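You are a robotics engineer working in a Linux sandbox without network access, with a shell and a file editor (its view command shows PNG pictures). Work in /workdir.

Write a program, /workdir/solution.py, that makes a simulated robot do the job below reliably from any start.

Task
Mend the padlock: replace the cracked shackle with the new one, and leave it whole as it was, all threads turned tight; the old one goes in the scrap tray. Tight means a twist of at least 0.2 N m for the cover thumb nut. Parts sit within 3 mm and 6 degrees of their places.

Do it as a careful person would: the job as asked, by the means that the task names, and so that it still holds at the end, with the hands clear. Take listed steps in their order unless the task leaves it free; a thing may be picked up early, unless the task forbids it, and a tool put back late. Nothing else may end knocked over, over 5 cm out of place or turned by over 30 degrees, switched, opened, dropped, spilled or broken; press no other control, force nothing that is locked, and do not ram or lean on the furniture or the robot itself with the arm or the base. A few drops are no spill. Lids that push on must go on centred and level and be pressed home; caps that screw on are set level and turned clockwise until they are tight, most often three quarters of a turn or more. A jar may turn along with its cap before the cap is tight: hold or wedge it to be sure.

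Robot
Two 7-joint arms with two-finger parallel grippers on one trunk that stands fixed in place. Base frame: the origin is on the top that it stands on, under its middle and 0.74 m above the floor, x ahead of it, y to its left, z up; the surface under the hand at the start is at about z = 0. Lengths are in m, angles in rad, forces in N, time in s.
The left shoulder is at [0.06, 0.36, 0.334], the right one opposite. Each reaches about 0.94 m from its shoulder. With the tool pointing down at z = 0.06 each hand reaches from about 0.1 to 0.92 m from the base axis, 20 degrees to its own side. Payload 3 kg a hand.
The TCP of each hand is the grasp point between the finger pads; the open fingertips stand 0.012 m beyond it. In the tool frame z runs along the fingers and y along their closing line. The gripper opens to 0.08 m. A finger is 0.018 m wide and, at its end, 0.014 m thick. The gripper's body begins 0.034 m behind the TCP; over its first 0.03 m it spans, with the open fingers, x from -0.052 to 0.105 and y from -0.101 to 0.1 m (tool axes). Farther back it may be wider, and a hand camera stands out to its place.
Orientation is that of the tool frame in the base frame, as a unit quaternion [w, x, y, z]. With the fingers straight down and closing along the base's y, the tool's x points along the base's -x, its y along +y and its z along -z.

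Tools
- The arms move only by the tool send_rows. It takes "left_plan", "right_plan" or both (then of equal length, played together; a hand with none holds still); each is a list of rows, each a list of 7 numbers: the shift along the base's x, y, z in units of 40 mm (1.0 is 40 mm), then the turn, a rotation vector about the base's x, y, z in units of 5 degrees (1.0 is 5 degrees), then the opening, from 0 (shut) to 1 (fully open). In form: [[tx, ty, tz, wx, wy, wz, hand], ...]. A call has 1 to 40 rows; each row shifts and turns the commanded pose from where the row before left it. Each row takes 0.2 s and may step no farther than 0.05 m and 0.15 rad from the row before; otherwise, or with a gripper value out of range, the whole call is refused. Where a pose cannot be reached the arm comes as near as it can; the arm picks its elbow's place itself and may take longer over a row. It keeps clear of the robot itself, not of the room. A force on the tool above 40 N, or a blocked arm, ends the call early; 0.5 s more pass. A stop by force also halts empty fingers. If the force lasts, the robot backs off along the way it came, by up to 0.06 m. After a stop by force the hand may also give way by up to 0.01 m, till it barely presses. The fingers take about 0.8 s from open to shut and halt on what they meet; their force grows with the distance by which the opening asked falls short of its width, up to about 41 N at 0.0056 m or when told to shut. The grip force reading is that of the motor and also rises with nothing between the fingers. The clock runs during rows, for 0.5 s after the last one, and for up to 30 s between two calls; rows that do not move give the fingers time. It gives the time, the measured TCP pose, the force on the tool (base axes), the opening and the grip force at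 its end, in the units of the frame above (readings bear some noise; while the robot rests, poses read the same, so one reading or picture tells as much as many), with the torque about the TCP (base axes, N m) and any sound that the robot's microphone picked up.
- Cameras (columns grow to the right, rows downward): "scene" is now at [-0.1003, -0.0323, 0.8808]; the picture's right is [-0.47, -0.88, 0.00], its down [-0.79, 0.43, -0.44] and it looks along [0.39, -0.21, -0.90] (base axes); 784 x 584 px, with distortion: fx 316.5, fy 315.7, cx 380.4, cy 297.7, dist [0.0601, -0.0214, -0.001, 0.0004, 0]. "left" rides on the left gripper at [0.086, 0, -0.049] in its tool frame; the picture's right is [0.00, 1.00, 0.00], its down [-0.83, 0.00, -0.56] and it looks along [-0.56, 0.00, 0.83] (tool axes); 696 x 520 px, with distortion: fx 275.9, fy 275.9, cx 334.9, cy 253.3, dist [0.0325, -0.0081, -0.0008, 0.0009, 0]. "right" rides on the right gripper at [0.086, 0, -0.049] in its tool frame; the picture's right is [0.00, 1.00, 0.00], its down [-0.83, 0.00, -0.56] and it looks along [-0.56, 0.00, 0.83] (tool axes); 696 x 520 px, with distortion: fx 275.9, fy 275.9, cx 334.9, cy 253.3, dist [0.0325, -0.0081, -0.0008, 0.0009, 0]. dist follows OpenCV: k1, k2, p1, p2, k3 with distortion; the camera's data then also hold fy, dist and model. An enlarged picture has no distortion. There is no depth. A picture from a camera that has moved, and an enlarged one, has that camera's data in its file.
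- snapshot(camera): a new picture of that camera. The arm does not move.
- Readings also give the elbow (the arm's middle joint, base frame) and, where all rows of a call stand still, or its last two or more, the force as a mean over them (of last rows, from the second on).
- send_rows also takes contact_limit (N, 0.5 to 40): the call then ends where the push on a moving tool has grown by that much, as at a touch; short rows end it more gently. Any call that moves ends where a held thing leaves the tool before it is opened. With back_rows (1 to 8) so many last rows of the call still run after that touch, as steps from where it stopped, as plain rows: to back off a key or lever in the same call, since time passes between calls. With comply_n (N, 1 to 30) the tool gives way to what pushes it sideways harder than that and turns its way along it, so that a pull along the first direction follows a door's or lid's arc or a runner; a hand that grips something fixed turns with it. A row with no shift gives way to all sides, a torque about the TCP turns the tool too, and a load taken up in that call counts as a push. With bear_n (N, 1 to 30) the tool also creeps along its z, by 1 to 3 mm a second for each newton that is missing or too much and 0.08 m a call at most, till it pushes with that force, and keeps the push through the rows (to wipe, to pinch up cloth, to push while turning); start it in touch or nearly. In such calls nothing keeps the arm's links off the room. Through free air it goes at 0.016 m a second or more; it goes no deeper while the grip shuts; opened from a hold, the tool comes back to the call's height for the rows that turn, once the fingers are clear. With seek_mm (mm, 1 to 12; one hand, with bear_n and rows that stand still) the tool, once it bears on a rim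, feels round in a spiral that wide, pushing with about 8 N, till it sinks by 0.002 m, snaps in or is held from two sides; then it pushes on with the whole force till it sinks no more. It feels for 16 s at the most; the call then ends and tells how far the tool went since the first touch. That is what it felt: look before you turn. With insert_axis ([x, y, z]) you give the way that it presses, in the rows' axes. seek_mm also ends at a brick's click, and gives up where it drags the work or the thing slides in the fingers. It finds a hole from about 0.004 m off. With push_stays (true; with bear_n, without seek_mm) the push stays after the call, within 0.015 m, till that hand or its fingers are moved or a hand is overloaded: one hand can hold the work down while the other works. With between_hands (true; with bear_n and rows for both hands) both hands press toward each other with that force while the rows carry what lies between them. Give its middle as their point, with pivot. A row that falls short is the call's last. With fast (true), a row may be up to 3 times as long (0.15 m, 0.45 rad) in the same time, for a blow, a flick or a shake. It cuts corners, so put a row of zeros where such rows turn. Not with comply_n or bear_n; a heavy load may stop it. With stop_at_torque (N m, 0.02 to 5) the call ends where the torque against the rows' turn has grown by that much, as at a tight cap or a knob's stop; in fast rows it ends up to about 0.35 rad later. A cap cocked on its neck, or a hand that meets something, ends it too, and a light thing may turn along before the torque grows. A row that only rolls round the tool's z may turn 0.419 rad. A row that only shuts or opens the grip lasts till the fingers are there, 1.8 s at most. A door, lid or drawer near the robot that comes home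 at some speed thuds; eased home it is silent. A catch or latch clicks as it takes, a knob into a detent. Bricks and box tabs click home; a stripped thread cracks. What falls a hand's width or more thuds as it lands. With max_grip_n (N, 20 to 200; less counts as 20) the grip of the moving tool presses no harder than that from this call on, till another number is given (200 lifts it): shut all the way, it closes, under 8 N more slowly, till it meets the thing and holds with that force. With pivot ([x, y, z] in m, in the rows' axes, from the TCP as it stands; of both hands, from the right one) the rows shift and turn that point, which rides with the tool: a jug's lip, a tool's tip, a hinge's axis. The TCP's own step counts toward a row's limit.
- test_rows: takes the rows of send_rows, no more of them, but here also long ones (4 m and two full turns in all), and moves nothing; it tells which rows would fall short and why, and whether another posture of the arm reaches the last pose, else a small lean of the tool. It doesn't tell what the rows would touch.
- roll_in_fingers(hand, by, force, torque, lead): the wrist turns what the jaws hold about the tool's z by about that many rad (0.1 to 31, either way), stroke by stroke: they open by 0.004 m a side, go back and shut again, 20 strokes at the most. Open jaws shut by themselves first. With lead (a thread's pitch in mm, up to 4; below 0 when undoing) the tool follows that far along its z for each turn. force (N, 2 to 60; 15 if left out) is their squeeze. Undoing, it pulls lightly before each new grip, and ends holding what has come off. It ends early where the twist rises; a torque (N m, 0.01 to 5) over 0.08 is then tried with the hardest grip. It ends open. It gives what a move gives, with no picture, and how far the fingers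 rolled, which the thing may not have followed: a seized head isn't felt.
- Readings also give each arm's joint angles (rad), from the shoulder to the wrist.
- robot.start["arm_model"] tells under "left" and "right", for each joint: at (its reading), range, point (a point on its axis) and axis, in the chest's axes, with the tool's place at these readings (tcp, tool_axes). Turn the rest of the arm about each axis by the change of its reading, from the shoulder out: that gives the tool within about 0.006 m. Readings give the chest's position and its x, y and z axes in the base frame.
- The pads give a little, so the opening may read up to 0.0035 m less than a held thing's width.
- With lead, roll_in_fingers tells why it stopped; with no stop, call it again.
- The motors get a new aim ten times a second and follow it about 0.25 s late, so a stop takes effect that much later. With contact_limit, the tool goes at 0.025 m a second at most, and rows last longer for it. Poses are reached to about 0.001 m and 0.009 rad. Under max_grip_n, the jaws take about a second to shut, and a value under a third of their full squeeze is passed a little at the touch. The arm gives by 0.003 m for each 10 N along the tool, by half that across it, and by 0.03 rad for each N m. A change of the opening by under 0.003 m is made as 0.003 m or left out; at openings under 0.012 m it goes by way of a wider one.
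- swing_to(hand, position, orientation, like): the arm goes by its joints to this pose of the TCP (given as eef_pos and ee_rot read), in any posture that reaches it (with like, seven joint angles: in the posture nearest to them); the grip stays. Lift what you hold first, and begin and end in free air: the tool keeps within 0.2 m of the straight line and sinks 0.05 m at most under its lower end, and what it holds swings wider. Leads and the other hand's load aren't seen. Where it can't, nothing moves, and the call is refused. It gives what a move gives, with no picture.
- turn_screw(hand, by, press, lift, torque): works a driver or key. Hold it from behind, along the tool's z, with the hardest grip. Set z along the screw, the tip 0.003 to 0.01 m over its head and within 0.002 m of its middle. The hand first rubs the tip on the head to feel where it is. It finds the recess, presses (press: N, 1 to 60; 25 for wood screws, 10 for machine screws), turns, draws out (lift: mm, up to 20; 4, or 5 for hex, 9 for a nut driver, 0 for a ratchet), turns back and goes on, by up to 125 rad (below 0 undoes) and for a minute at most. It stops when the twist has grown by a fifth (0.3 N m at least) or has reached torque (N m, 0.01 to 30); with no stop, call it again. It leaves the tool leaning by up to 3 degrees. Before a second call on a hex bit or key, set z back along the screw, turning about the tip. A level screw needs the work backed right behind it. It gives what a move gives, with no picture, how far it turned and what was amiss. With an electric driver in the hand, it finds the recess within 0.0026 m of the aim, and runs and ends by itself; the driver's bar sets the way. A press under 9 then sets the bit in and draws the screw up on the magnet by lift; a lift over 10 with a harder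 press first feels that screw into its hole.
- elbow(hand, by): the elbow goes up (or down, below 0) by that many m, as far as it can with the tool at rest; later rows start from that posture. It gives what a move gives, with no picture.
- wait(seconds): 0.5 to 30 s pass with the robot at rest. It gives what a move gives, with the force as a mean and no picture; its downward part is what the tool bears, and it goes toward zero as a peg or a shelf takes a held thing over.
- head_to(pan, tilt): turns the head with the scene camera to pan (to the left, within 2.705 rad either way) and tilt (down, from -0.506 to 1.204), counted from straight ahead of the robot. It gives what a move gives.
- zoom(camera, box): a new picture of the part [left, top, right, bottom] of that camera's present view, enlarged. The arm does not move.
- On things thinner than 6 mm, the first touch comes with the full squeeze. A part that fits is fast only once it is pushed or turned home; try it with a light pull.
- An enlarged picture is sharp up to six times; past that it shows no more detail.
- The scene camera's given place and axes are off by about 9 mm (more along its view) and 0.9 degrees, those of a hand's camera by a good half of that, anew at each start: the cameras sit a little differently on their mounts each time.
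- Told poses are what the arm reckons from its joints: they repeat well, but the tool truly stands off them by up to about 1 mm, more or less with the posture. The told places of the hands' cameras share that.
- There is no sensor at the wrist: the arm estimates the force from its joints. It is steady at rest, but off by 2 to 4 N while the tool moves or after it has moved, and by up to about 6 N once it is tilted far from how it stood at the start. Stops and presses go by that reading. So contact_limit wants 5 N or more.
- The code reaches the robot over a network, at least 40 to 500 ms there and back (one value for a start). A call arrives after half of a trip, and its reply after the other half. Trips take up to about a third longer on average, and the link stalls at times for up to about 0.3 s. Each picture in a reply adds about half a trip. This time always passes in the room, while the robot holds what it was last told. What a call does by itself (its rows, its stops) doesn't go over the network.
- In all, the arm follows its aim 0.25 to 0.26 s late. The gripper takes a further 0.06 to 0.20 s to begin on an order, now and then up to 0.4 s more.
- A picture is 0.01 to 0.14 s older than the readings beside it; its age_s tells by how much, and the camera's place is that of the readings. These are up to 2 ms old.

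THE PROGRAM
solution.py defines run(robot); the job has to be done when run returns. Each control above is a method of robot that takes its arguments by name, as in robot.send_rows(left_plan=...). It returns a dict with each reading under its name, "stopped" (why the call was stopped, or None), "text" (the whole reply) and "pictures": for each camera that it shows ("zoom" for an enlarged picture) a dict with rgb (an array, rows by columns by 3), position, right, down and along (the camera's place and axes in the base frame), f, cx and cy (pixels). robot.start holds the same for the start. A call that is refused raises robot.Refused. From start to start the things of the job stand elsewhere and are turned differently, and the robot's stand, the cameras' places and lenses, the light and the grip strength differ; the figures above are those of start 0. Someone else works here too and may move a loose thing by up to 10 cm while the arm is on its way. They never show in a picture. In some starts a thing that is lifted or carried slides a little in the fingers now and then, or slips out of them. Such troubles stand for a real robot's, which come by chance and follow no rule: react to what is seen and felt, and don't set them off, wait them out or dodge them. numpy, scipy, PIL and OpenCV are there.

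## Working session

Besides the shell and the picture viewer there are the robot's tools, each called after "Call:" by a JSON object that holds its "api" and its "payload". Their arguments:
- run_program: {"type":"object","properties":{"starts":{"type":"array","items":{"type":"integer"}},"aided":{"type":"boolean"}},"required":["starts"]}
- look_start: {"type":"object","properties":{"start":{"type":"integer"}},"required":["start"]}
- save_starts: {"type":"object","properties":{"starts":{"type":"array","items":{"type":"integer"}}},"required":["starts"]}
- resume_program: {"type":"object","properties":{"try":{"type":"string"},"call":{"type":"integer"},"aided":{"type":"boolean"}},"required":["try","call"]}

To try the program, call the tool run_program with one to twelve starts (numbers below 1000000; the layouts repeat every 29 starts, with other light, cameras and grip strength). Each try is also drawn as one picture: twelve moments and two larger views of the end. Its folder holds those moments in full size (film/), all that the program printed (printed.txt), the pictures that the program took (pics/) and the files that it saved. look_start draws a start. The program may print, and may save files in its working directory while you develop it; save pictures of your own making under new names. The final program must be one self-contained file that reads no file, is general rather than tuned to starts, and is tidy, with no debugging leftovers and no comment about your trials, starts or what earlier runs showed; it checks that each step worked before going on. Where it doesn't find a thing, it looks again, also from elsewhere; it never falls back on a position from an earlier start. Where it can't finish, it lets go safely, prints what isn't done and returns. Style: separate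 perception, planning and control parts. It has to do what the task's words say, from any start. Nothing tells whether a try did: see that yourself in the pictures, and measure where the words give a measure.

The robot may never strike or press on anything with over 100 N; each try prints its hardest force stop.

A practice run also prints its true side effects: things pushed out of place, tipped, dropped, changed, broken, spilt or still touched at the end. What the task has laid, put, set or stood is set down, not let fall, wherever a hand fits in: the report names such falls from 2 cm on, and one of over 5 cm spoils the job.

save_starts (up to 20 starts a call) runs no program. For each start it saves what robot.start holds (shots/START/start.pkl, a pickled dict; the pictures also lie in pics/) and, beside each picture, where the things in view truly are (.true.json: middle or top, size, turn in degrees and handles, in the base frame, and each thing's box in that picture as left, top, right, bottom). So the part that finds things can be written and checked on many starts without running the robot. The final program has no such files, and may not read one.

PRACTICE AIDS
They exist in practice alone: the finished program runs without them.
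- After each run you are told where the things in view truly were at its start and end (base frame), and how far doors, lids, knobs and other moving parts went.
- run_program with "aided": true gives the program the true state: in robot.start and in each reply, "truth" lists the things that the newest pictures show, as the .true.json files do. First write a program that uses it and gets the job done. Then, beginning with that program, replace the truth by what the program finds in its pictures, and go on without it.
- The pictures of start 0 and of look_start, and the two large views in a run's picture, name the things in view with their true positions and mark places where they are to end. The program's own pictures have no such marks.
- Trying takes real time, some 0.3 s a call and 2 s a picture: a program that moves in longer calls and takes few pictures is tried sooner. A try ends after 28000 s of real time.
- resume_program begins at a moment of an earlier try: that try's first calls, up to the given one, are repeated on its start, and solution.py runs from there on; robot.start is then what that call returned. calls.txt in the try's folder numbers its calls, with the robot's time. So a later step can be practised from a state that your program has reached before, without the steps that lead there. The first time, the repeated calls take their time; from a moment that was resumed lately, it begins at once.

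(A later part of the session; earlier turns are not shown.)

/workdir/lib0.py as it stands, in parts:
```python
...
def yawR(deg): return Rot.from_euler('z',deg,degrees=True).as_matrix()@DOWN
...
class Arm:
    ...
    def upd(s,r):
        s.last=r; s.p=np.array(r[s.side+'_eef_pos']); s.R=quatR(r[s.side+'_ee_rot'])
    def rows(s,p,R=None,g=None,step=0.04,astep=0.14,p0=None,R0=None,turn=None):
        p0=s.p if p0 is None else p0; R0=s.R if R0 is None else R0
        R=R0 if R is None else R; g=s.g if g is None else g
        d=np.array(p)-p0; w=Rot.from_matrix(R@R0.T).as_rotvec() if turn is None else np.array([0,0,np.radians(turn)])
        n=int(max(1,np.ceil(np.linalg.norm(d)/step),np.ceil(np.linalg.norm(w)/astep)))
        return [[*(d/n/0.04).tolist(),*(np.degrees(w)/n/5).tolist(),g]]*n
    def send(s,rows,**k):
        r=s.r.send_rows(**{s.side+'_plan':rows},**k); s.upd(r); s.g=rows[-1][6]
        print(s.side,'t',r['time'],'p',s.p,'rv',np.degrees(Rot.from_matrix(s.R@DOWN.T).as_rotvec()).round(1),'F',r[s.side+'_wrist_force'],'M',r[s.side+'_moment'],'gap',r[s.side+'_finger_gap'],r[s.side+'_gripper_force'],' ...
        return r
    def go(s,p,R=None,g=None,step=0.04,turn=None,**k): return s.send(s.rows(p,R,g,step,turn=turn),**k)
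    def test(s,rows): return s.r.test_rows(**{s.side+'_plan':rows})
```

View /workdir/m_scene.png

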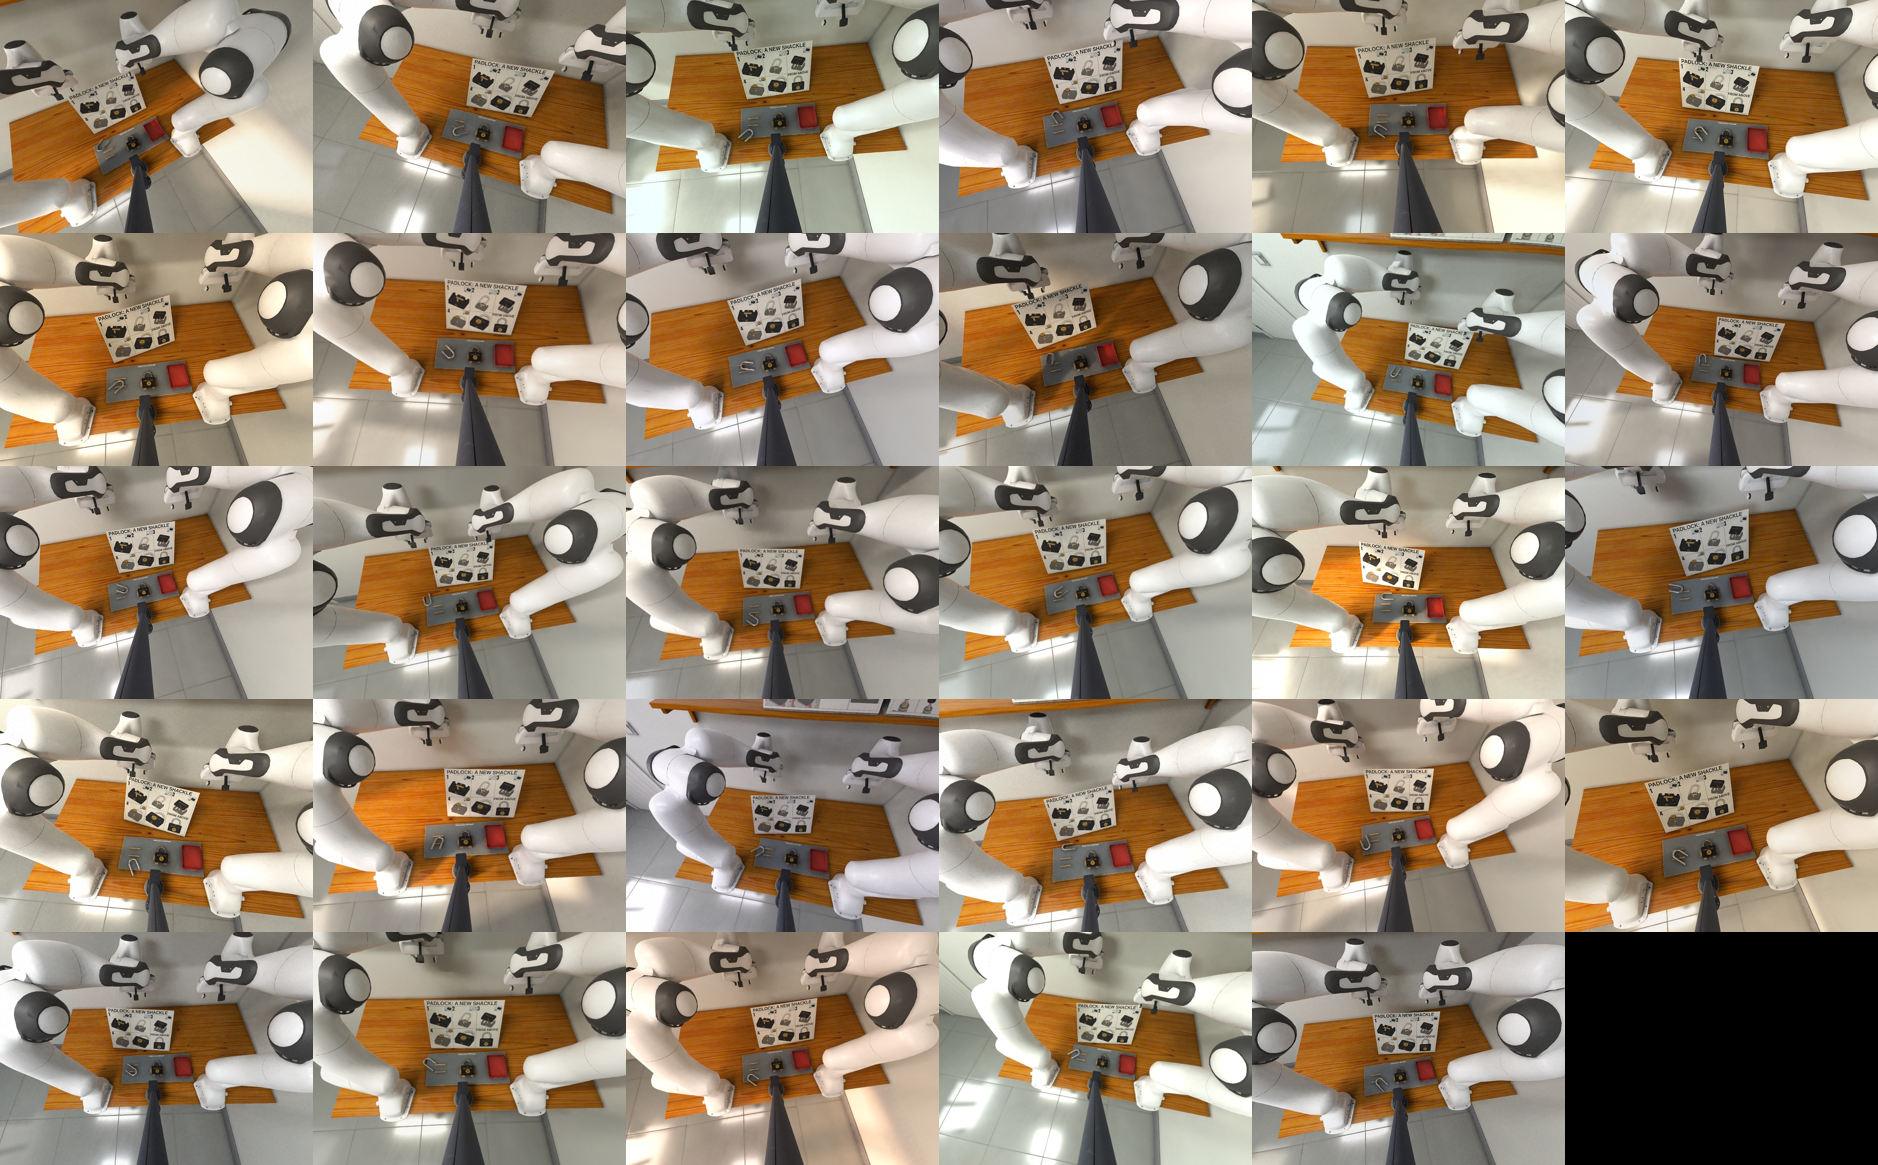

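```bash
cd /workdir; cat > mont.py <<'E'
import sys
from PIL import Image, ImageDraw
def mont(files,out,cols=3,w=600):
    ims=[Image.open(f).convert('RGB') for f in files]
    h=int(w*ims[0].height/ims[0].width)
    M=Image.new('RGB',(w*cols,h*((len(ims)+cols-1)//cols)))
    for i,im in enumerate(ims):
        im=im.resize((w,int(w*im.height/im.width)),Image.LANCZOS); ImageDraw.Draw(im).text((3,3),files[i][-28:],fill=(255,255,0))
        M.paste(im,(w*(i%cols),h*(i//cols)))
    M.save(out)
if __name__=='__main__': mont(sys.argv[4:],sys.argv[1],int(sys.argv[2]),int(sys.argv[3]))
E
python3 mont.py m.png 3 600 $(ls runs/006_start1/pics/*_scene.png | tail -6); ls runs/006_start1/pics/
```

```text
000_left.json
000_left.png
000_right.json
000_right.png
000_scene.json
000_scene.png
002_scene.json
002_scene.png
004_scene.json
004_scene.png
006_scene.json
006_scene.png
008_scene.json
008_scene.png
010_scene.json
010_scene.png
012_scene.json
012_scene.png
```

View /workdir/m.png

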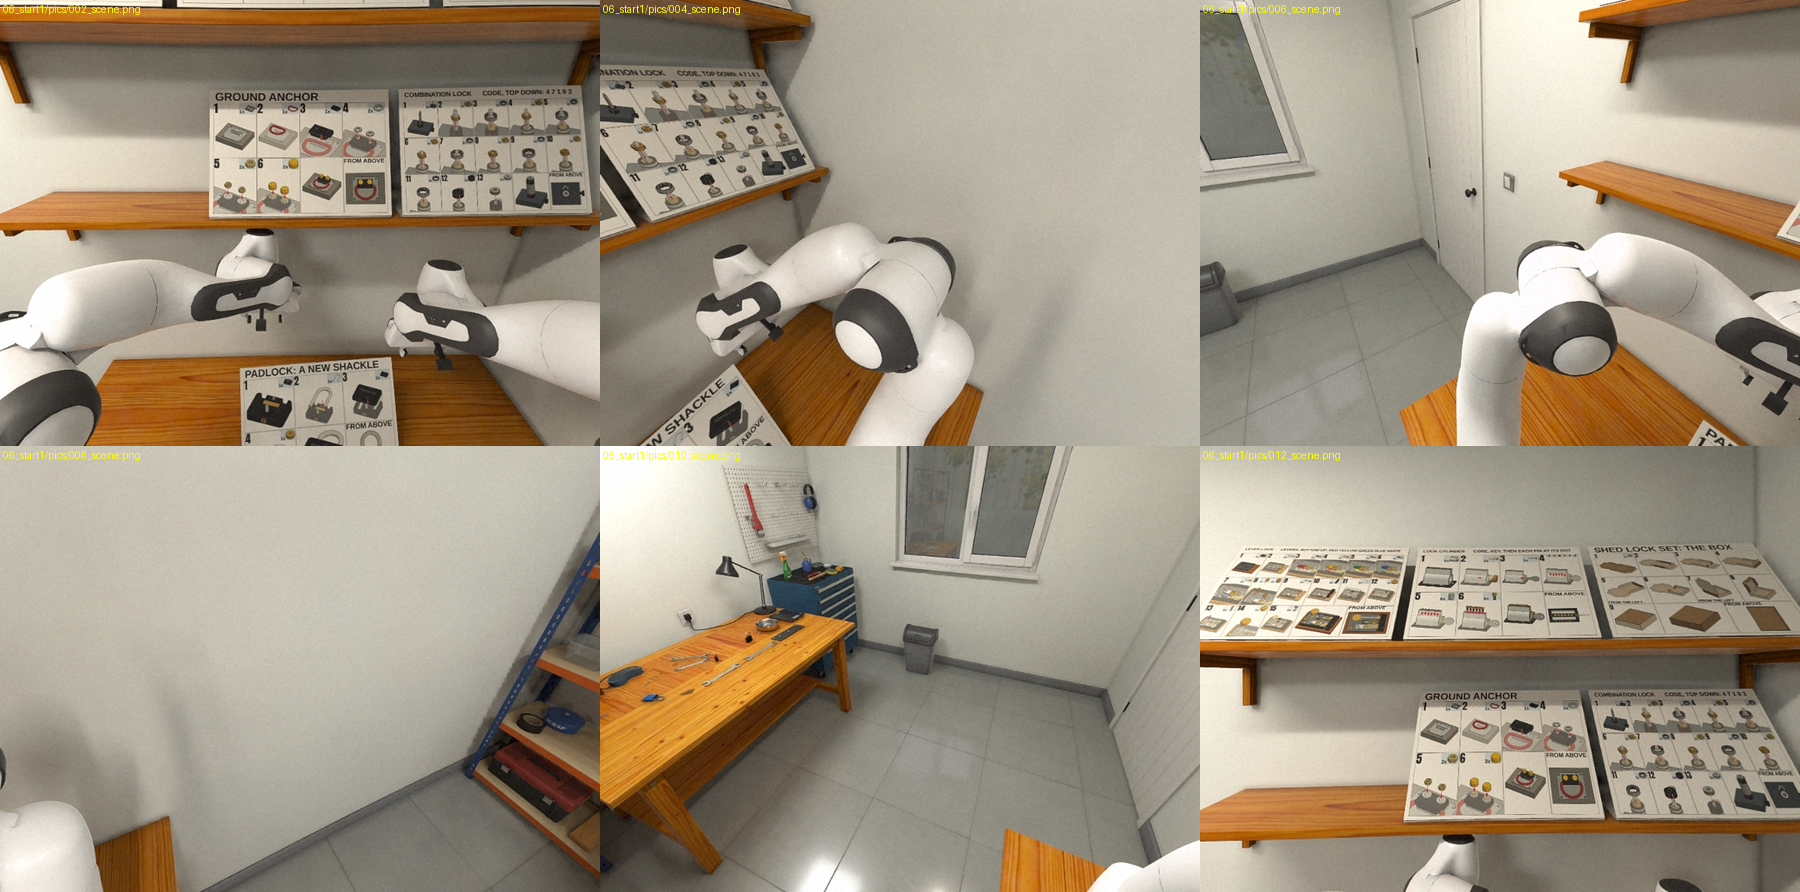

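```bash
cd /workdir; cat > camutil.py <<'E'
import json, numpy as np, cv2
def load(path):
    c=json.load(open(path.replace('.png','.json')))
    for k in ('position','right','down','along'): c[k]=np.array(c[k])
    c['rgb']=cv2.imread(path)[:,:,::-1].copy()
    return c
def ray(c,u,v):
    K=np.array([[c['f'],0,c['cx']],[0,c.get('fy',c['f']),c['cy']],[0,0,1]])
    x,y=cv2.undistortPoints(np.array([[[u,v]]],float),K,np.array(c.get('dist',[0]*5),float))[0,0]
    return x*c['right']+y*c['down']+c['along']
def hit(c,u,v,val,ax=2):
    d=ray(c,u,v); return c['position']+d*(val-c['position'][ax])/d[ax]
E
python3 - <<'E'
from camutil import *
c=load('shots/1/pics/000_scene.png')
for p in [(727,212),(750,535),(115,347),(243,108)]: print(hit(c,*p,0).round(3))
print('skirting',hit(c,583,560,-0.66),hit(c,583,510,-0.66),hit(c,566,560,-0.74))
c=load('runs/006_start1/pics/008_scene.png')
s=784/600
print('skirting', hit(c,330*s,(835-446)*s,-0.66),hit(c,460*s,(765-446)*s,-0.66))
c=load('runs/006_start1/pics/002_scene.png')
print('shelf',hit(c,300*s,221*s,0.68),hit(c,300*s,229*s,0.53,0))
c=load('runs/004_start1/pics/003_zoom.png')
for n,p,z in [('mastblock',(387,385),0.05),('mastblock',(535,385),0.05),('mat',(100,418),0.01),('nut',(534,235),0.048),('pin',(531,170),0.035),('rail',(74,126),0.018),('rail',(227,126),0.018),('rail',(68,228),0.018)]: print(n,hit(c,*p,z).round(4))
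E
python3 - <<'E'
from PIL import Image
a=Image.open('/workdir/runs/005_start1/pics/002_zoom.png');b=Image.open('/workdir/runs/005_start1/pics/003_zoom.png')
M=Image.new('RGB',(1568,585));M.paste(a,(0,0));M.paste(b,(784,0));M.save('/workdir/m.png')
E
```

```text
[ 0.732 -0.723  0.   ]
[-0.056 -0.737 -0.   ]
[-0.078  0.687  0.   ]
[0.719 0.711 0.   ]
skirting [-0.26546176 -0.75872653 -0.66      ] [-0.11338029 -0.74775651 -0.66      ] [-0.2921351  -0.74095432 -0.74      ]
skirting [-0.71329483 -0.70489957 -0.66      ] [-1.74485993 -0.73978658 -0.66      ]
shelf [ 0.51827772 -0.020529    0.68      ] [ 0.53       -0.02123221  0.65407806]
mastblock [0.0786 0.0371 0.05  ]
mastblock [ 0.0786 -0.0209  0.05  ]
mat [0.0736 0.156  0.01  ]
nut [ 0.1401 -0.0211  0.048 ]
pin [ 0.1718 -0.0204  0.035 ]
rail [0.197  0.1737 0.018 ]
rail [0.197  0.1086 0.018 ]
rail [0.1518 0.1731 0.018 ]
```

View /workdir/m.png

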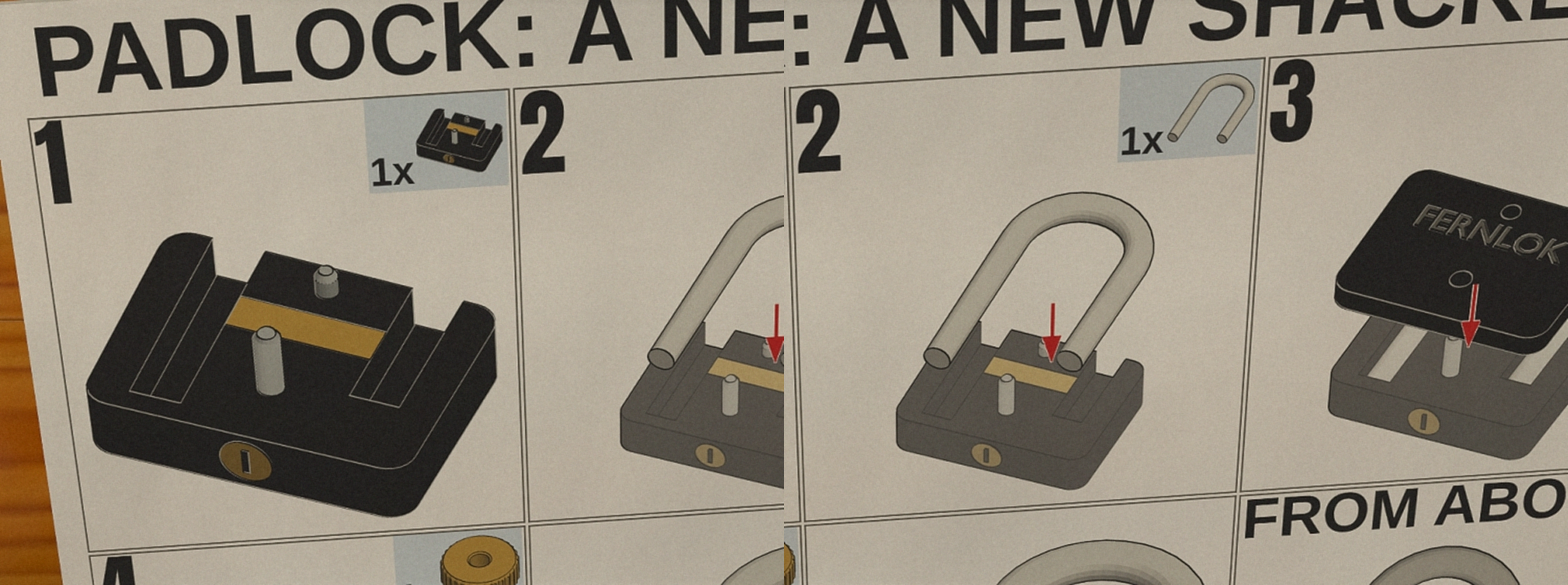

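```bash
cd /workdir; python3 - <<'E'
s=open('lib0.py').read()
s=s.replace("r['stopped'], r['text'].split('head pan')[1].split('\\n')[1:])","r['stopped'], [l for l in r['text'].split('head pan')[1].split('\\n')[1:] if 'so far' not in l])")
s=s.replace("    def send(s,rows,**k):\n        r=s.r.send_rows(**{s.side+'_plan':rows},**k); s.upd(r); s.g=rows[-1][6]\n","    def send(s,rows,**k):\n        r=s.r.send_rows(**{s.side+'_plan':rows},**k); s.g=rows[-1][6]\n        return s.show(r)\n    def show(s,r):\n        s.upd(r)\n")
s+='''
def zoom_at(robot,A,pt,half):
    c=robot.start['pictures'].get(A.side) if 'pictures' in robot.start else None
    loc=A.R.T@(np.array(pt)-A.p)-np.array([0.086,0,-0.049])
    z=loc@np.array([-0.562,0,0.827]); u=335+276*loc[1]/z; v=253+276*(loc@np.array([-0.827,0,-0.562]))/z
    h=276*half/z
    box=[int(max(0,u-h*4/3)),int(max(0,v-h)),int(min(696,u+h*4/3)),int(min(520,v+h))]
    return robot.zoom(camera=A.side,box=box)
'''
open('lib0.py','w').write(s)
E
cp lib0.py solution.py; cat >> solution.py <<'E'
def run(robot):
    robot.head_to(pan=0.0, tilt=1.2)
    L=Arm(robot,'left'); R=Arm(robot,'right')
    L.go([L.p[0],L.p[1],0.32]); R.go([R.p[0],R.p[1],0.32])
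    R.go([0.46,-0.48,0.32])
    L.go([0.25,0.03,0.32])
    L.go([0.175,-0.03,0.13],yawR(0))
    robot.snapshot(camera='left'); robot.snapshot(camera='scene')
    for yaw in (0,-45,-90,-135,-175):
        L.go([0.175,-0.03,0.13],yawR(yaw))
        zoom_at(robot,L,[0.17,-0.03,0.035],0.065)
    L.go([0.175,-0.03,0.13],yawR(-90))
    robot.zoom(camera='left',box=[120,330,270,440])
    L.go([0.175,-0.03,0.13],yawR(-90),g=0.3)
    robot.zoom(camera='left',box=[235,320,435,470])
    L.go([0.147,-0.03,0.08],yawR(-60),g=0.55)
    L.go([0.147,-0.03,0.050],yawR(-60),g=0.55,step=0.01)
    robot.snapshot(camera='left')
    zoom_at(robot,L,[0.147,-0.03,0.042],0.03)
    r=robot.roll_in_fingers(hand='left',by=-6.0,lead=-1.0,force=20,torque=1.0); L.show(r); print(r['text'])
    zoom_at(robot,L,[0.147,-0.03,0.042],0.03)
E
```

```text
(no output)
```

Call:
{"api": "run_program", "payload": {"starts": [1], "aided": true}}

```text
start 1: the program ran to its end; ended at 60 s after 28 calls; force stops 0; side effects: none; picture: runs/007_start1/film.png
truly, at the start (base frame, m): new shackle middle [0.14, 0.111, 0.02], turned 31.0 degrees; padlock cover middle [0.158, -0.03, 0.031], turned -90.0 degrees; cover thumb nut middle [0.147, -0.03, 0.042], turned -90.0 degrees; cracked shackle middle [0.183, -0.03, 0.021], turned -90.0 degrees; mend scrap top [0.178, -0.202, 0.015], turned -90.0 degrees; padlock leaflet middle [0.437, -0.081, 0.133], turned -86.0 degrees
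truly, at the end (base frame, m): new shackle middle [0.14, 0.111, 0.02], turned 31.0 degrees; padlock cover middle [0.158, -0.03, 0.031], turned -90.0 degrees; cover thumb nut middle [0.147, -0.03, 0.042], turned -106.0 degrees; cracked shackle middle [0.183, -0.03, 0.021], turned -90.0 degrees; mend scrap top [0.178, -0.202, 0.015], turned -90.0 degrees; padlock case middle [0.158, -0.03, 0.028], turned -90.0 degrees; padlock repair board middle [0.18, -0.03, 0.01], turned -90.0 degrees; scrap tray middle [0.178, -0.202, 0.023], turned -90.0 degrees; padlock leaflet middle [0.437, -0.081, 0.133], turned -86.0 degrees
303] rv [  0.    0.1 -45.3] F [0.3, -0.8, 1.1] M [0.19, 0.01, -0.23] gap 0.08 0.0 q [0.672, -0.003, 0.613, 2.707, 0.005, 0.44, 0.489] None []
left t 13.8 p [ 0.1753 -0.0301  0.1298] rv [ -0.3  -0.1 -89.8] F [-0.6, 0.1, 1.8] M [0.15, 0.04, -0.07] gap 0.08 0.1 q [0.672, -0.002, 0.613, 2.709, 0.01, 0.431, -0.293] None []
left t 15.8 p [ 0.1749 -0.0294  0.13  ] rv [ 1.000e-01 -1.000e-01 -1.352e+02] F [-0.7, -0.8, 0.0] M [0.13, 0.1, -0.19] gap 0.08 0.1 q [0.674, -0.005, 0.611, 2.712, 0.0, 0.429, -1.075] None []
left t 17.5 p [ 0.1751 -0.0306  0.1303] rv [   0.2   -0.4 -174.8] F [-1.0, -0.2, 0.8] M [0.08, 0.09, -0.16] gap 0.08 0.1 q [0.675, -0.003, 0.611, 2.709, 0.002, 0.431, -1.768] None []
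left t 20.5 p [ 0.1751 -0.0285  0.1303] rv [ -0.3   0.1 -89.7] F [0.5, -0.1, 1.4] M [0.07, 0.13, -0.19] gap 0.08 0.0 q [0.667, -0.009, 0.618, 2.712, 0.024, 0.436, -0.302] None []
left t 22.0 p [ 0.1747 -0.0305  0.1294] rv [ -0.   -0.1 -90.3] F [0.9, 0.2, 0.6] M [0.16, 0.29, -0.16] gap 0.0243 0.0 q [0.667, 0.0, 0.618, 2.707, -0.002, 0.433, -0.29] None []
left t 23.6 p [ 0.1465 -0.0302  0.0809] rv [  0.2   0.1 -59.7] F [0.3, -0.1, 1.7] M [0.16, 0.11, -0.04] gap 0.0443 0.0 q [0.792, 0.171, 0.497, 2.709, -0.288, 0.297, 0.518] None []
left t 25.0 p [ 0.1475 -0.0296  0.05  ] rv [ -0.2   0.  -60.4] F [-0.9, -0.1, 1.8] M [0.15, -0.03, -0.03] gap 0.0443 0.2 q [0.887, 0.283, 0.36, 2.683, -0.468, 0.213, 0.635] None []
left t 59.9 p [ 0.1476 -0.0303  0.0512] rv [ -0.5  -0.2 -75.8] F [-0.9, 0.7, 1.8] M [-0.09, -0.02, -0.06] gap 0.0394 0.0 q [0.843, 0.284, 0.394, 2.683, -0.504, 0.215, 0.393] None ['fingers rolled: -6.004', 'strokes: 4']
time: 59.9
left_eef_pos: [0.1476, -0.0303, 0.0512]
left_ee_rot: [0.002, 0.614, 0.789, -0.004]
left_wrist_force: [-0.9, 0.7, 1.8]
left_mean force: [-0.85, 0.88, 1.93]
left_moment: [-0.09, -0.02, -0.06]
left_finger_gap: 0.0394
left_gripper_force: 0.0
left_joint angles: [0.843, 0.284, 0.394, 2.683, -0.504, 0.215, 0.393]
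left_elbow: [0.1439, 0.2181, 0.616]
right_eef_pos: [0.4606, -0.4803, 0.3197]
right_ee_rot: [0.0, 0.0, 1.0, 0.001]
right_wrist_force: [0.0, -0.5, 1.3]
right_mean force: [0.03, -0.45, 1.24]
right_moment: [0.08, -0.01, 0.03]
right_finger_gap: 0.08
right_gripper_force: 0.0
right_joint angles: [-0.119, -0.382, -0.164, 2.501, -0.07, 1.019, -0.236]
right_elbow: [0.0158, -0.3679, 0.6579]
chest position: [-0.0001, 0.0, 0.3341]
chest axes: [[1.0, 0.0, 0.0], [0.0, 1.0, 0.0], [0.0, 0.0, 1.0]]
head pan, tilt: [0.0, 1.201]
fingers rolled: -6.004
strokes: 4
```

```bash
cd /workdir; ls runs/007_start1/pics/*.png; python3 mont.py m.png 3 640 $(ls runs/007_start1/pics/*.png | tail -n +4 | head -6); python3 mont.py m2.png 3 640 $(ls runs/007_start1/pics/*.png | tail -n +10)
```

```text
runs/007_start1/pics/000_left.png
runs/007_start1/pics/000_right.png
runs/007_start1/pics/000_scene.png
runs/007_start1/pics/008_left.png
runs/007_start1/pics/009_scene.png
runs/007_start1/pics/011_zoom.png
runs/007_start1/pics/013_zoom.png
runs/007_start1/pics/015_zoom.png
runs/007_start1/pics/018_zoom.png
runs/007_start1/pics/020_zoom.png
runs/007_start1/pics/022_zoom.png
runs/007_start1/pics/025_zoom.png
runs/007_start1/pics/028_left.png
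runs/007_start1/pics/029_zoom.png
runs/007_start1/pics/032_zoom.png
```

View /workdir/m.png

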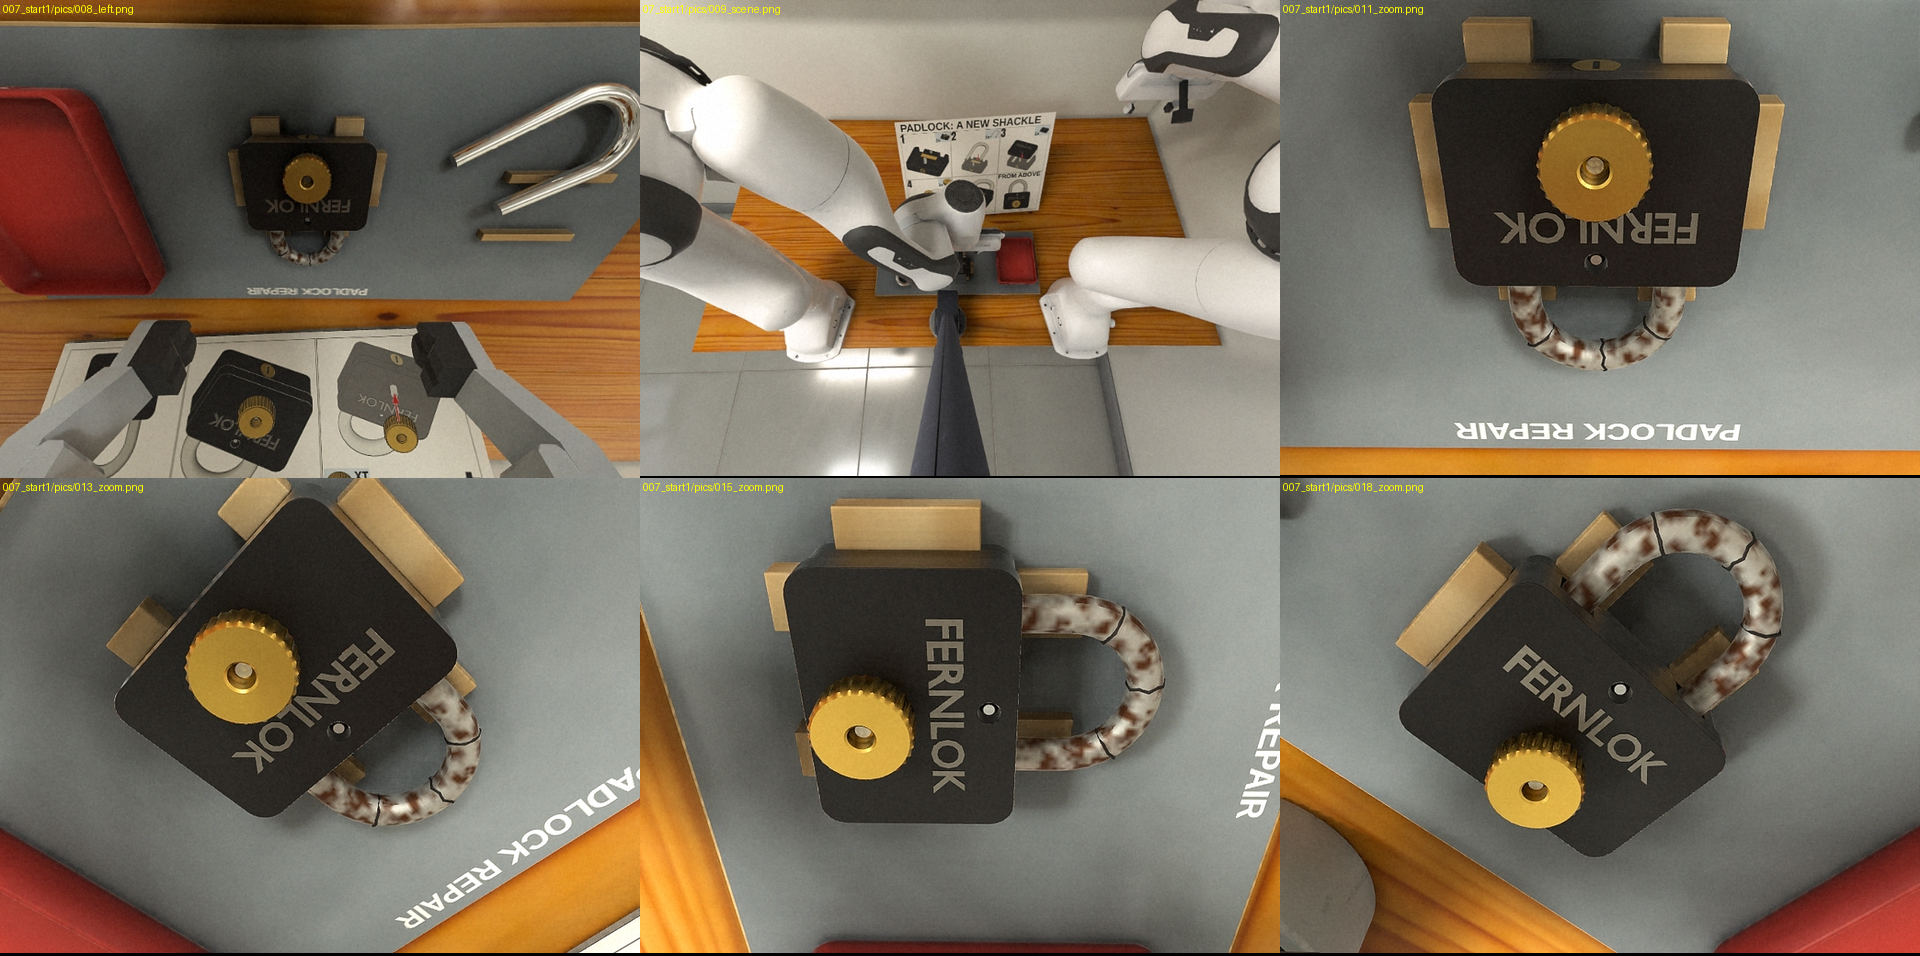

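View /workdir/m2.png

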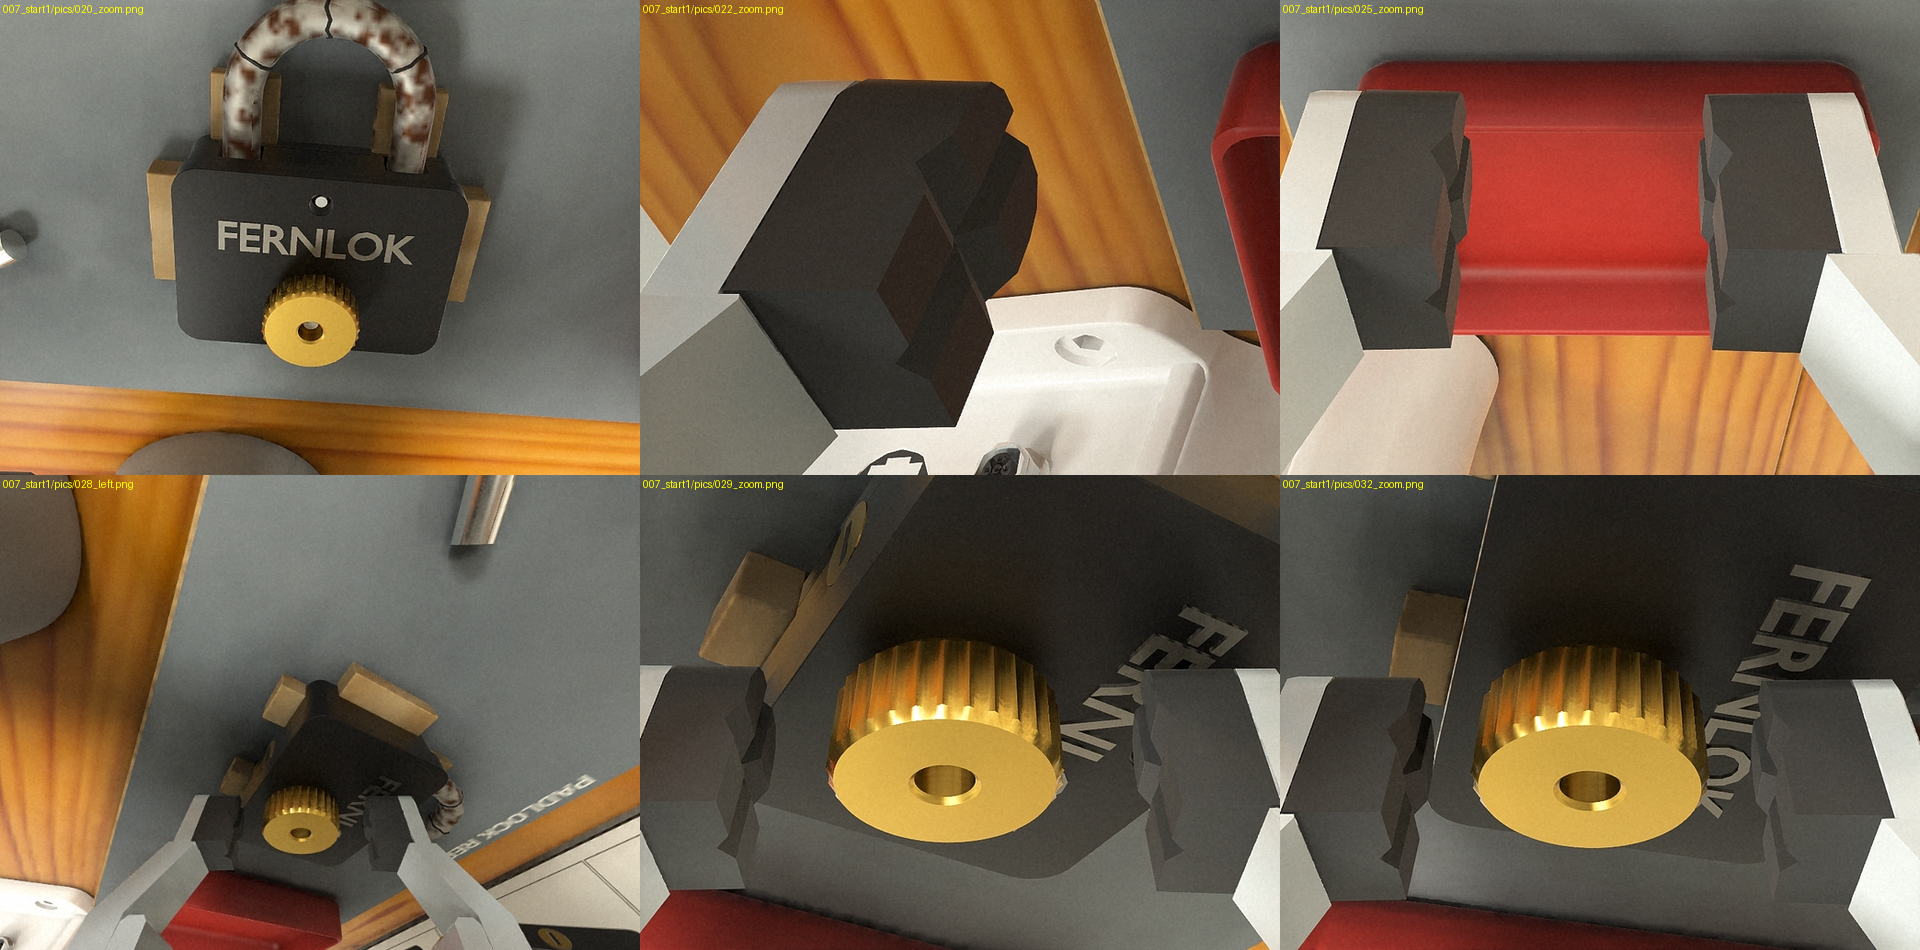

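```bash
cd /workdir; tail -4 runs/007_start1/calls.txt; cp lib0.py solution.py; cat >> solution.py <<'E'
def tr(r,name): 
    for t in r.get('truth',[]):
        if t['name']==name: print('   TRUTH',t)
def run(robot):
    L=Arm(robot,'left'); R=Arm(robot,'right')
    r=robot.roll_in_fingers(hand='left',by=-30.0,lead=-1.0,force=20,torque=1.0); L.show(r)
    r=zoom_at(robot,L,[0.147,-0.03,0.045],0.03); tr(r,'cover thumb nut')
E
```

```text
25 25.1 s snapshot
26 25.3 s zoom
27 59.9 s roll_in_fingers
28 60.1 s zoom
```

Call:
{"api": "resume_program", "payload": {"try": "007_start1", "call": 32, "aided": true}}

```text
refused: call: 1 to 28 in that try
```

Call:
{"api": "resume_program", "payload": {"try": "007_start1", "call": 27, "aided": true}}

```text
start 1: the program ran to its end; ended at 126 s after 2 calls; force stops 0; side effects: none; picture: runs/008_start1/film.png
truly, at the start (base frame, m): new shackle middle [0.14, 0.111, 0.02], turned 31.0 degrees; padlock cover middle [0.158, -0.03, 0.031], turned -90.0 degrees; cover thumb nut middle [0.147, -0.03, 0.042], turned -90.0 degrees; cracked shackle middle [0.183, -0.03, 0.021], turned -90.0 degrees; mend scrap top [0.178, -0.202, 0.015], turned -90.0 degrees; padlock leaflet middle [0.437, -0.081, 0.133], turned -86.0 degrees
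truly, at the end (base frame, m): padlock cover middle [0.159, -0.03, 0.031], turned -90.0 degrees; cover thumb nut middle [0.148, -0.03, 0.045], turned 2.0 degrees; cracked shackle middle [0.183, -0.03, 0.021], turned -90.0 degrees; mend scrap top [0.178, -0.202, 0.015], turned -90.0 degrees; padlock case middle [0.159, -0.03, 0.028], turned -90.0 degrees; padlock repair board middle [0.18, -0.03, 0.01], turned -90.0 degrees; scrap tray middle [0.178, -0.202, 0.023], turned -90.0 degrees; padlock leaflet middle [0.437, -0.081, 0.133], turned -86.0 degrees
left t 125.8 p [ 0.1479 -0.0301  0.0533] rv [-0.8  0.  35.2] F [-0.4, 0.2, 1.2] M [-0.09, -0.09, -0.09] gap 0.0394 0.1 q [1.33, 0.243, 0.014, 2.71, -0.031, 0.175, 1.986] None ['fingers rolled: -14.486', 'strokes: 6']
   TRUTH {'name': 'cover thumb nut', 'centre': [0.148, -0.03, 0.045], 'size': [0.026, 0.026, 0.013], 'yaw': 2.0, 'tilt': 0, 'foot_top_z': [0.038, 0.051]}
```

```bash
cd /workdir; cat runs/008_start1/calls.txt | tail -3; cp lib0.py solution.py; cat >> solution.py <<'E'
def tr(r,name): 
    for t in r.get('truth',[]):
        if t['name']==name: print('   TRUTH',t)
def run(robot):
    L=Arm(robot,'left'); R=Arm(robot,'right')
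    for i in range(4):
        r=robot.roll_in_fingers(hand='left',by=-30.0,lead=-1.0,force=20,torque=1.0); L.show(r)
        z=zoom_at(robot,L,[0.147,-0.03,0.045],0.03); tr(z,'cover thumb nut')
        if r['left_finger_gap']<0.03: break
E
```

```text
27 59.9 s roll_in_fingers
28 125.8 s roll_in_fingers
29 125.9 s zoom
```

Call:
{"api": "resume_program", "payload": {"try": "008_start1", "call": 28, "aided": true}}

```text
start 1: the program ran to its end; ended at 219 s after 4 calls; force stops 0; side effects: mend nut is still touched; picture: runs/009_start1/film.png
truly, at the start (base frame, m): new shackle middle [0.14, 0.111, 0.02], turned 31.0 degrees; padlock cover middle [0.158, -0.03, 0.031], turned -90.0 degrees; cover thumb nut middle [0.147, -0.03, 0.042], turned -90.0 degrees; cracked shackle middle [0.183, -0.03, 0.021], turned -90.0 degrees; mend scrap top [0.178, -0.202, 0.015], turned -90.0 degrees; padlock leaflet middle [0.437, -0.081, 0.133], turned -86.0 degrees
truly, at the end (base frame, m): new shackle middle [0.141, 0.111, 0.02], turned 31.0 degrees; padlock cover middle [0.159, -0.03, 0.031], turned -90.0 degrees; cover thumb nut middle [0.148, -0.03, 0.053], turned -10.0 degrees; cracked shackle middle [0.183, -0.03, 0.021], turned -90.0 degrees; mend scrap top [0.178, -0.202, 0.015], turned -90.0 degrees; padlock case middle [0.159, -0.03, 0.028], turned -90.0 degrees; padlock repair board middle [0.18, -0.03, 0.01], turned -90.0 degrees; scrap tray middle [0.178, -0.202, 0.023], turned -90.0 degrees; padlock leaflet middle [0.437, -0.081, 0.133], turned -86.0 degrees
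left t 201.0 p [ 0.1478 -0.0303  0.0555] rv [-0.5 -0.2 35.7] F [0.1, 0.1, 0.5] M [-0.03, -0.01, 0.0] gap 0.0398 0.1 q [1.351, 0.236, -0.003, 2.707, -0.019, 0.192, 1.99] None ['fingers rolled: -15.708', 'strokes: 6']
   TRUTH {'name': 'cover thumb nut', 'centre': [0.148, -0.03, 0.047], 'size': [0.026, 0.026, 0.013], 'yaw': 171.0, 'tilt': 0, 'foot_top_z': [0.041, 0.054]}
left t 219.3 p [ 0.1481 -0.0306  0.0611] rv [-0.5  0.  35.7] F [-0.9, -1.5, 2.0] M [0.17, 0.0, -0.25] gap 0.0248 19.2 q [1.447, 0.216, -0.08, 2.71, 0.073, 0.208, 1.92] it has come off its thread and is still held ['fingers rolled: -3.142', 'strokes: 2', 'stopped: it has come off its thread and is still held']
   TRUTH {'name': 'cover thumb nut', 'centre': [0.148, -0.03, 0.053], 'size': [0.026, 0.026, 0.013], 'yaw': -10.0, 'tilt': 1, 'foot_top_z': [0.046, 0.06]}
```

```bash
cd /workdir; ls; ls runs; tail -5 runs/009_start1/calls.txt; ls runs/009_start1/pics; cat lib0.py
```

```text
camutil.py
lib0.py
m.png
m2.png
m_scene.png
mont.py
pics
runs
shots
solution.py
start0
tab.py
002_start1
004_start1
005_start1
006_start1
007_start1
008_start1
009_start1
28 125.8 s roll_in_fingers
29 201.0 s roll_in_fingers
30 201.1 s zoom
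31 219.3 s roll_in_fingers
32 219.4 s zoom
038_zoom.json
038_zoom.png
041_zoom.json
041_zoom.png
import numpy as np
from scipy.spatial.transform import Rotation as Rot
DOWN = np.diag([-1.,1.,-1.])
def yawR(deg): return Rot.from_euler('z',deg,degrees=True).as_matrix()@DOWN
def quatR(q): return Rot.from_quat([q[1],q[2],q[3],q[0]]).as_matrix()
class Arm:
    def __init__(s,robot,side):
        s.r=robot; s.side=side; s.upd(robot.start); s.g=min(1,robot.start[side+'_finger_gap']/0.08)
    def upd(s,r):
        s.last=r; s.p=np.array(r[s.side+'_eef_pos']); s.R=quatR(r[s.side+'_ee_rot'])
    def rows(s,p,R=None,g=None,step=0.04,astep=0.14,p0=None,R0=None,turn=None):
        p0=s.p if p0 is None else p0; R0=s.R if R0 is None else R0
        R=R0 if R is None else R; g=s.g if g is None else g
        d=np.array(p)-p0; w=Rot.from_matrix(R@R0.T).as_rotvec() if turn is None else np.array([0,0,np.radians(turn)])
        n=int(max(1,np.ceil(np.linalg.norm(d)/step),np.ceil(np.linalg.norm(w)/astep)))
        return [[*(d/n/0.04).tolist(),*(np.degrees(w)/n/5).tolist(),g]]*n
    def send(s,rows,**k):
        r=s.r.send_rows(**{s.side+'_plan':rows},**k); s.g=rows[-1][6]
        return s.show(r)
    def show(s,r):
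        s.upd(r)
        print(s.side,'t',r['time'],'p',s.p,'rv',np.degrees(Rot.from_matrix(s.R@DOWN.T).as_rotvec()).round(1),'F',r[s.side+'_wrist_force'],'M',r[s.side+'_moment'],'gap',r[s.side+'_finger_gap'],r[s.side+'_gripper_force'],'q',r[s.side+'_joint angles'],r['stopped'], [l for l in r['text'].split('head pan')[1].split('\n')[1:] if 'so far' not in l])
        return r
    def go(s,p,R=None,g=None,step=0.04,turn=None,**k): return s.send(s.rows(p,R,g,step,turn=turn),**k)
    def test(s,rows): return s.r.test_rows(**{s.side+'_plan':rows})

def zoom_at(robot,A,pt,half):
    c=robot.start['pictures'].get(A.side) if 'pictures' in robot.start else None
    loc=A.R.T@(np.array(pt)-A.p)-np.array([0.086,0,-0.049])
    z=loc@np.array([-0.562,0,0.827]); u=335+276*loc[1]/z; v=253+276*(loc@np.array([-0.827,0,-0.562]))/z
    h=276*half/z
    box=[int(max(0,u-h*4/3)),int(max(0,v-h)),int(min(696,u+h*4/3)),int(min(520,v+h))]
    return robot.zoom(camera=A.side,box=box)
```

```bash
cd /workdir; cat >> lib0.py <<'E'
def tr(r,*names):
    for t in r.get('truth',[]):
        if t['name'] in names: print('   TRUTH',t['name'],t.get('centre'),t.get('size'),t.get('yaw'),t.get('tilt'),t.get('foot_top_z'))
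E
cp lib0.py solution.py; cat >> solution.py <<'E'
def run(robot):
    L=Arm(robot,'left'); R=Arm(robot,'right'); L.g=0
    L.go(L.p+[0,0,0.008],step=0.004,max_grip_n=25)
    zoom_at(robot,L,L.p-[0,0,0.008],0.03)
    L.go([0.15,-0.105,0.068],yawR(-80),step=0.02)
    L.go([0.15,-0.112,0.034],yawR(-80),step=0.01)
    L.go([0.15,-0.112,0.020],yawR(-80),step=0.002,contact_limit=6)
    tr(zoom_at(robot,L,L.p-[0,0,0.008],0.03),'cover thumb nut','padlock repair board','padlock case')
    L.go(L.p,g=0.5)
    L.go(L.p+[0,0,0.07])
    tr(zoom_at(robot,L,[0.15,-0.112,0.02],0.04),'cover thumb nut')
    L.go([0.159,-0.03,0.11],yawR(-90),g=0.85)
    zoom_at(robot,L,[0.165,-0.03,0.035],0.055)
    L.go([0.159,-0.03,0.05],step=0.02)
    L.go([0.159,-0.03,0.0405],step=0.003,contact_limit=6)
    L.send([[0,0,0,0,0,0,0]]*3,max_grip_n=40)
    zoom_at(robot,L,[0.159,-0.03,0.035],0.05)
    L.go(L.p+[0,0,0.025],step=0.004)
    tr(zoom_at(robot,L,L.p-[0,0,0.008],0.05),'padlock cover','padlock case')
    L.go([0.22,0.04,0.066],yawR(-20),step=0.02)
    L.go([0.235,0.045,0.032],yawR(0),step=0.02)
    L.go([0.235,0.045,0.018],step=0.002,contact_limit=6)
    L.go(L.p,g=0.85)
    L.go(L.p+[0,0,0.08])
    tr(zoom_at(robot,L,[0.235,0.045,0.018],0.055),'padlock cover','padlock case')
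    for yaw in (0,-90):
        L.go([0.175,-0.03,0.11],yawR(yaw),g=0.9)
        zoom_at(robot,L,[0.178,-0.03,0.027],0.06)
    L.go([0.199,-0.03,0.06],yawR(0),g=0.9)
    L.go([0.199,-0.03,0.029],step=0.003,contact_limit=6)
    L.send([[0,0,0,0,0,0,0]]*3,max_grip_n=60)
    zoom_at(robot,L,[0.185,-0.03,0.021],0.06)
    L.go(L.p+[0,0,0.036],step=0.004)
    tr(robot.snapshot(camera='left'),'cracked shackle','padlock case')
    L.go([0.194,-0.202,0.065],step=0.02)
    L.go([0.194,-0.202,0.025],step=0.003,contact_limit=6)
    tr(robot.snapshot(camera='left'),'cracked shackle','scrap tray')
    L.go(L.p,g=0.85)
    L.go(L.p+[0,0,0.08])
    tr(robot.snapshot(camera='left'),'cracked shackle','scrap tray')
    for yaw in (0,-90,-175):
        L.go([0.165,-0.03,0.10],yawR(yaw),g=1)
        tr(zoom_at(robot,L,[0.16,-0.03,0.027],0.05),'padlock case')
E
```

```text
(no output)
```

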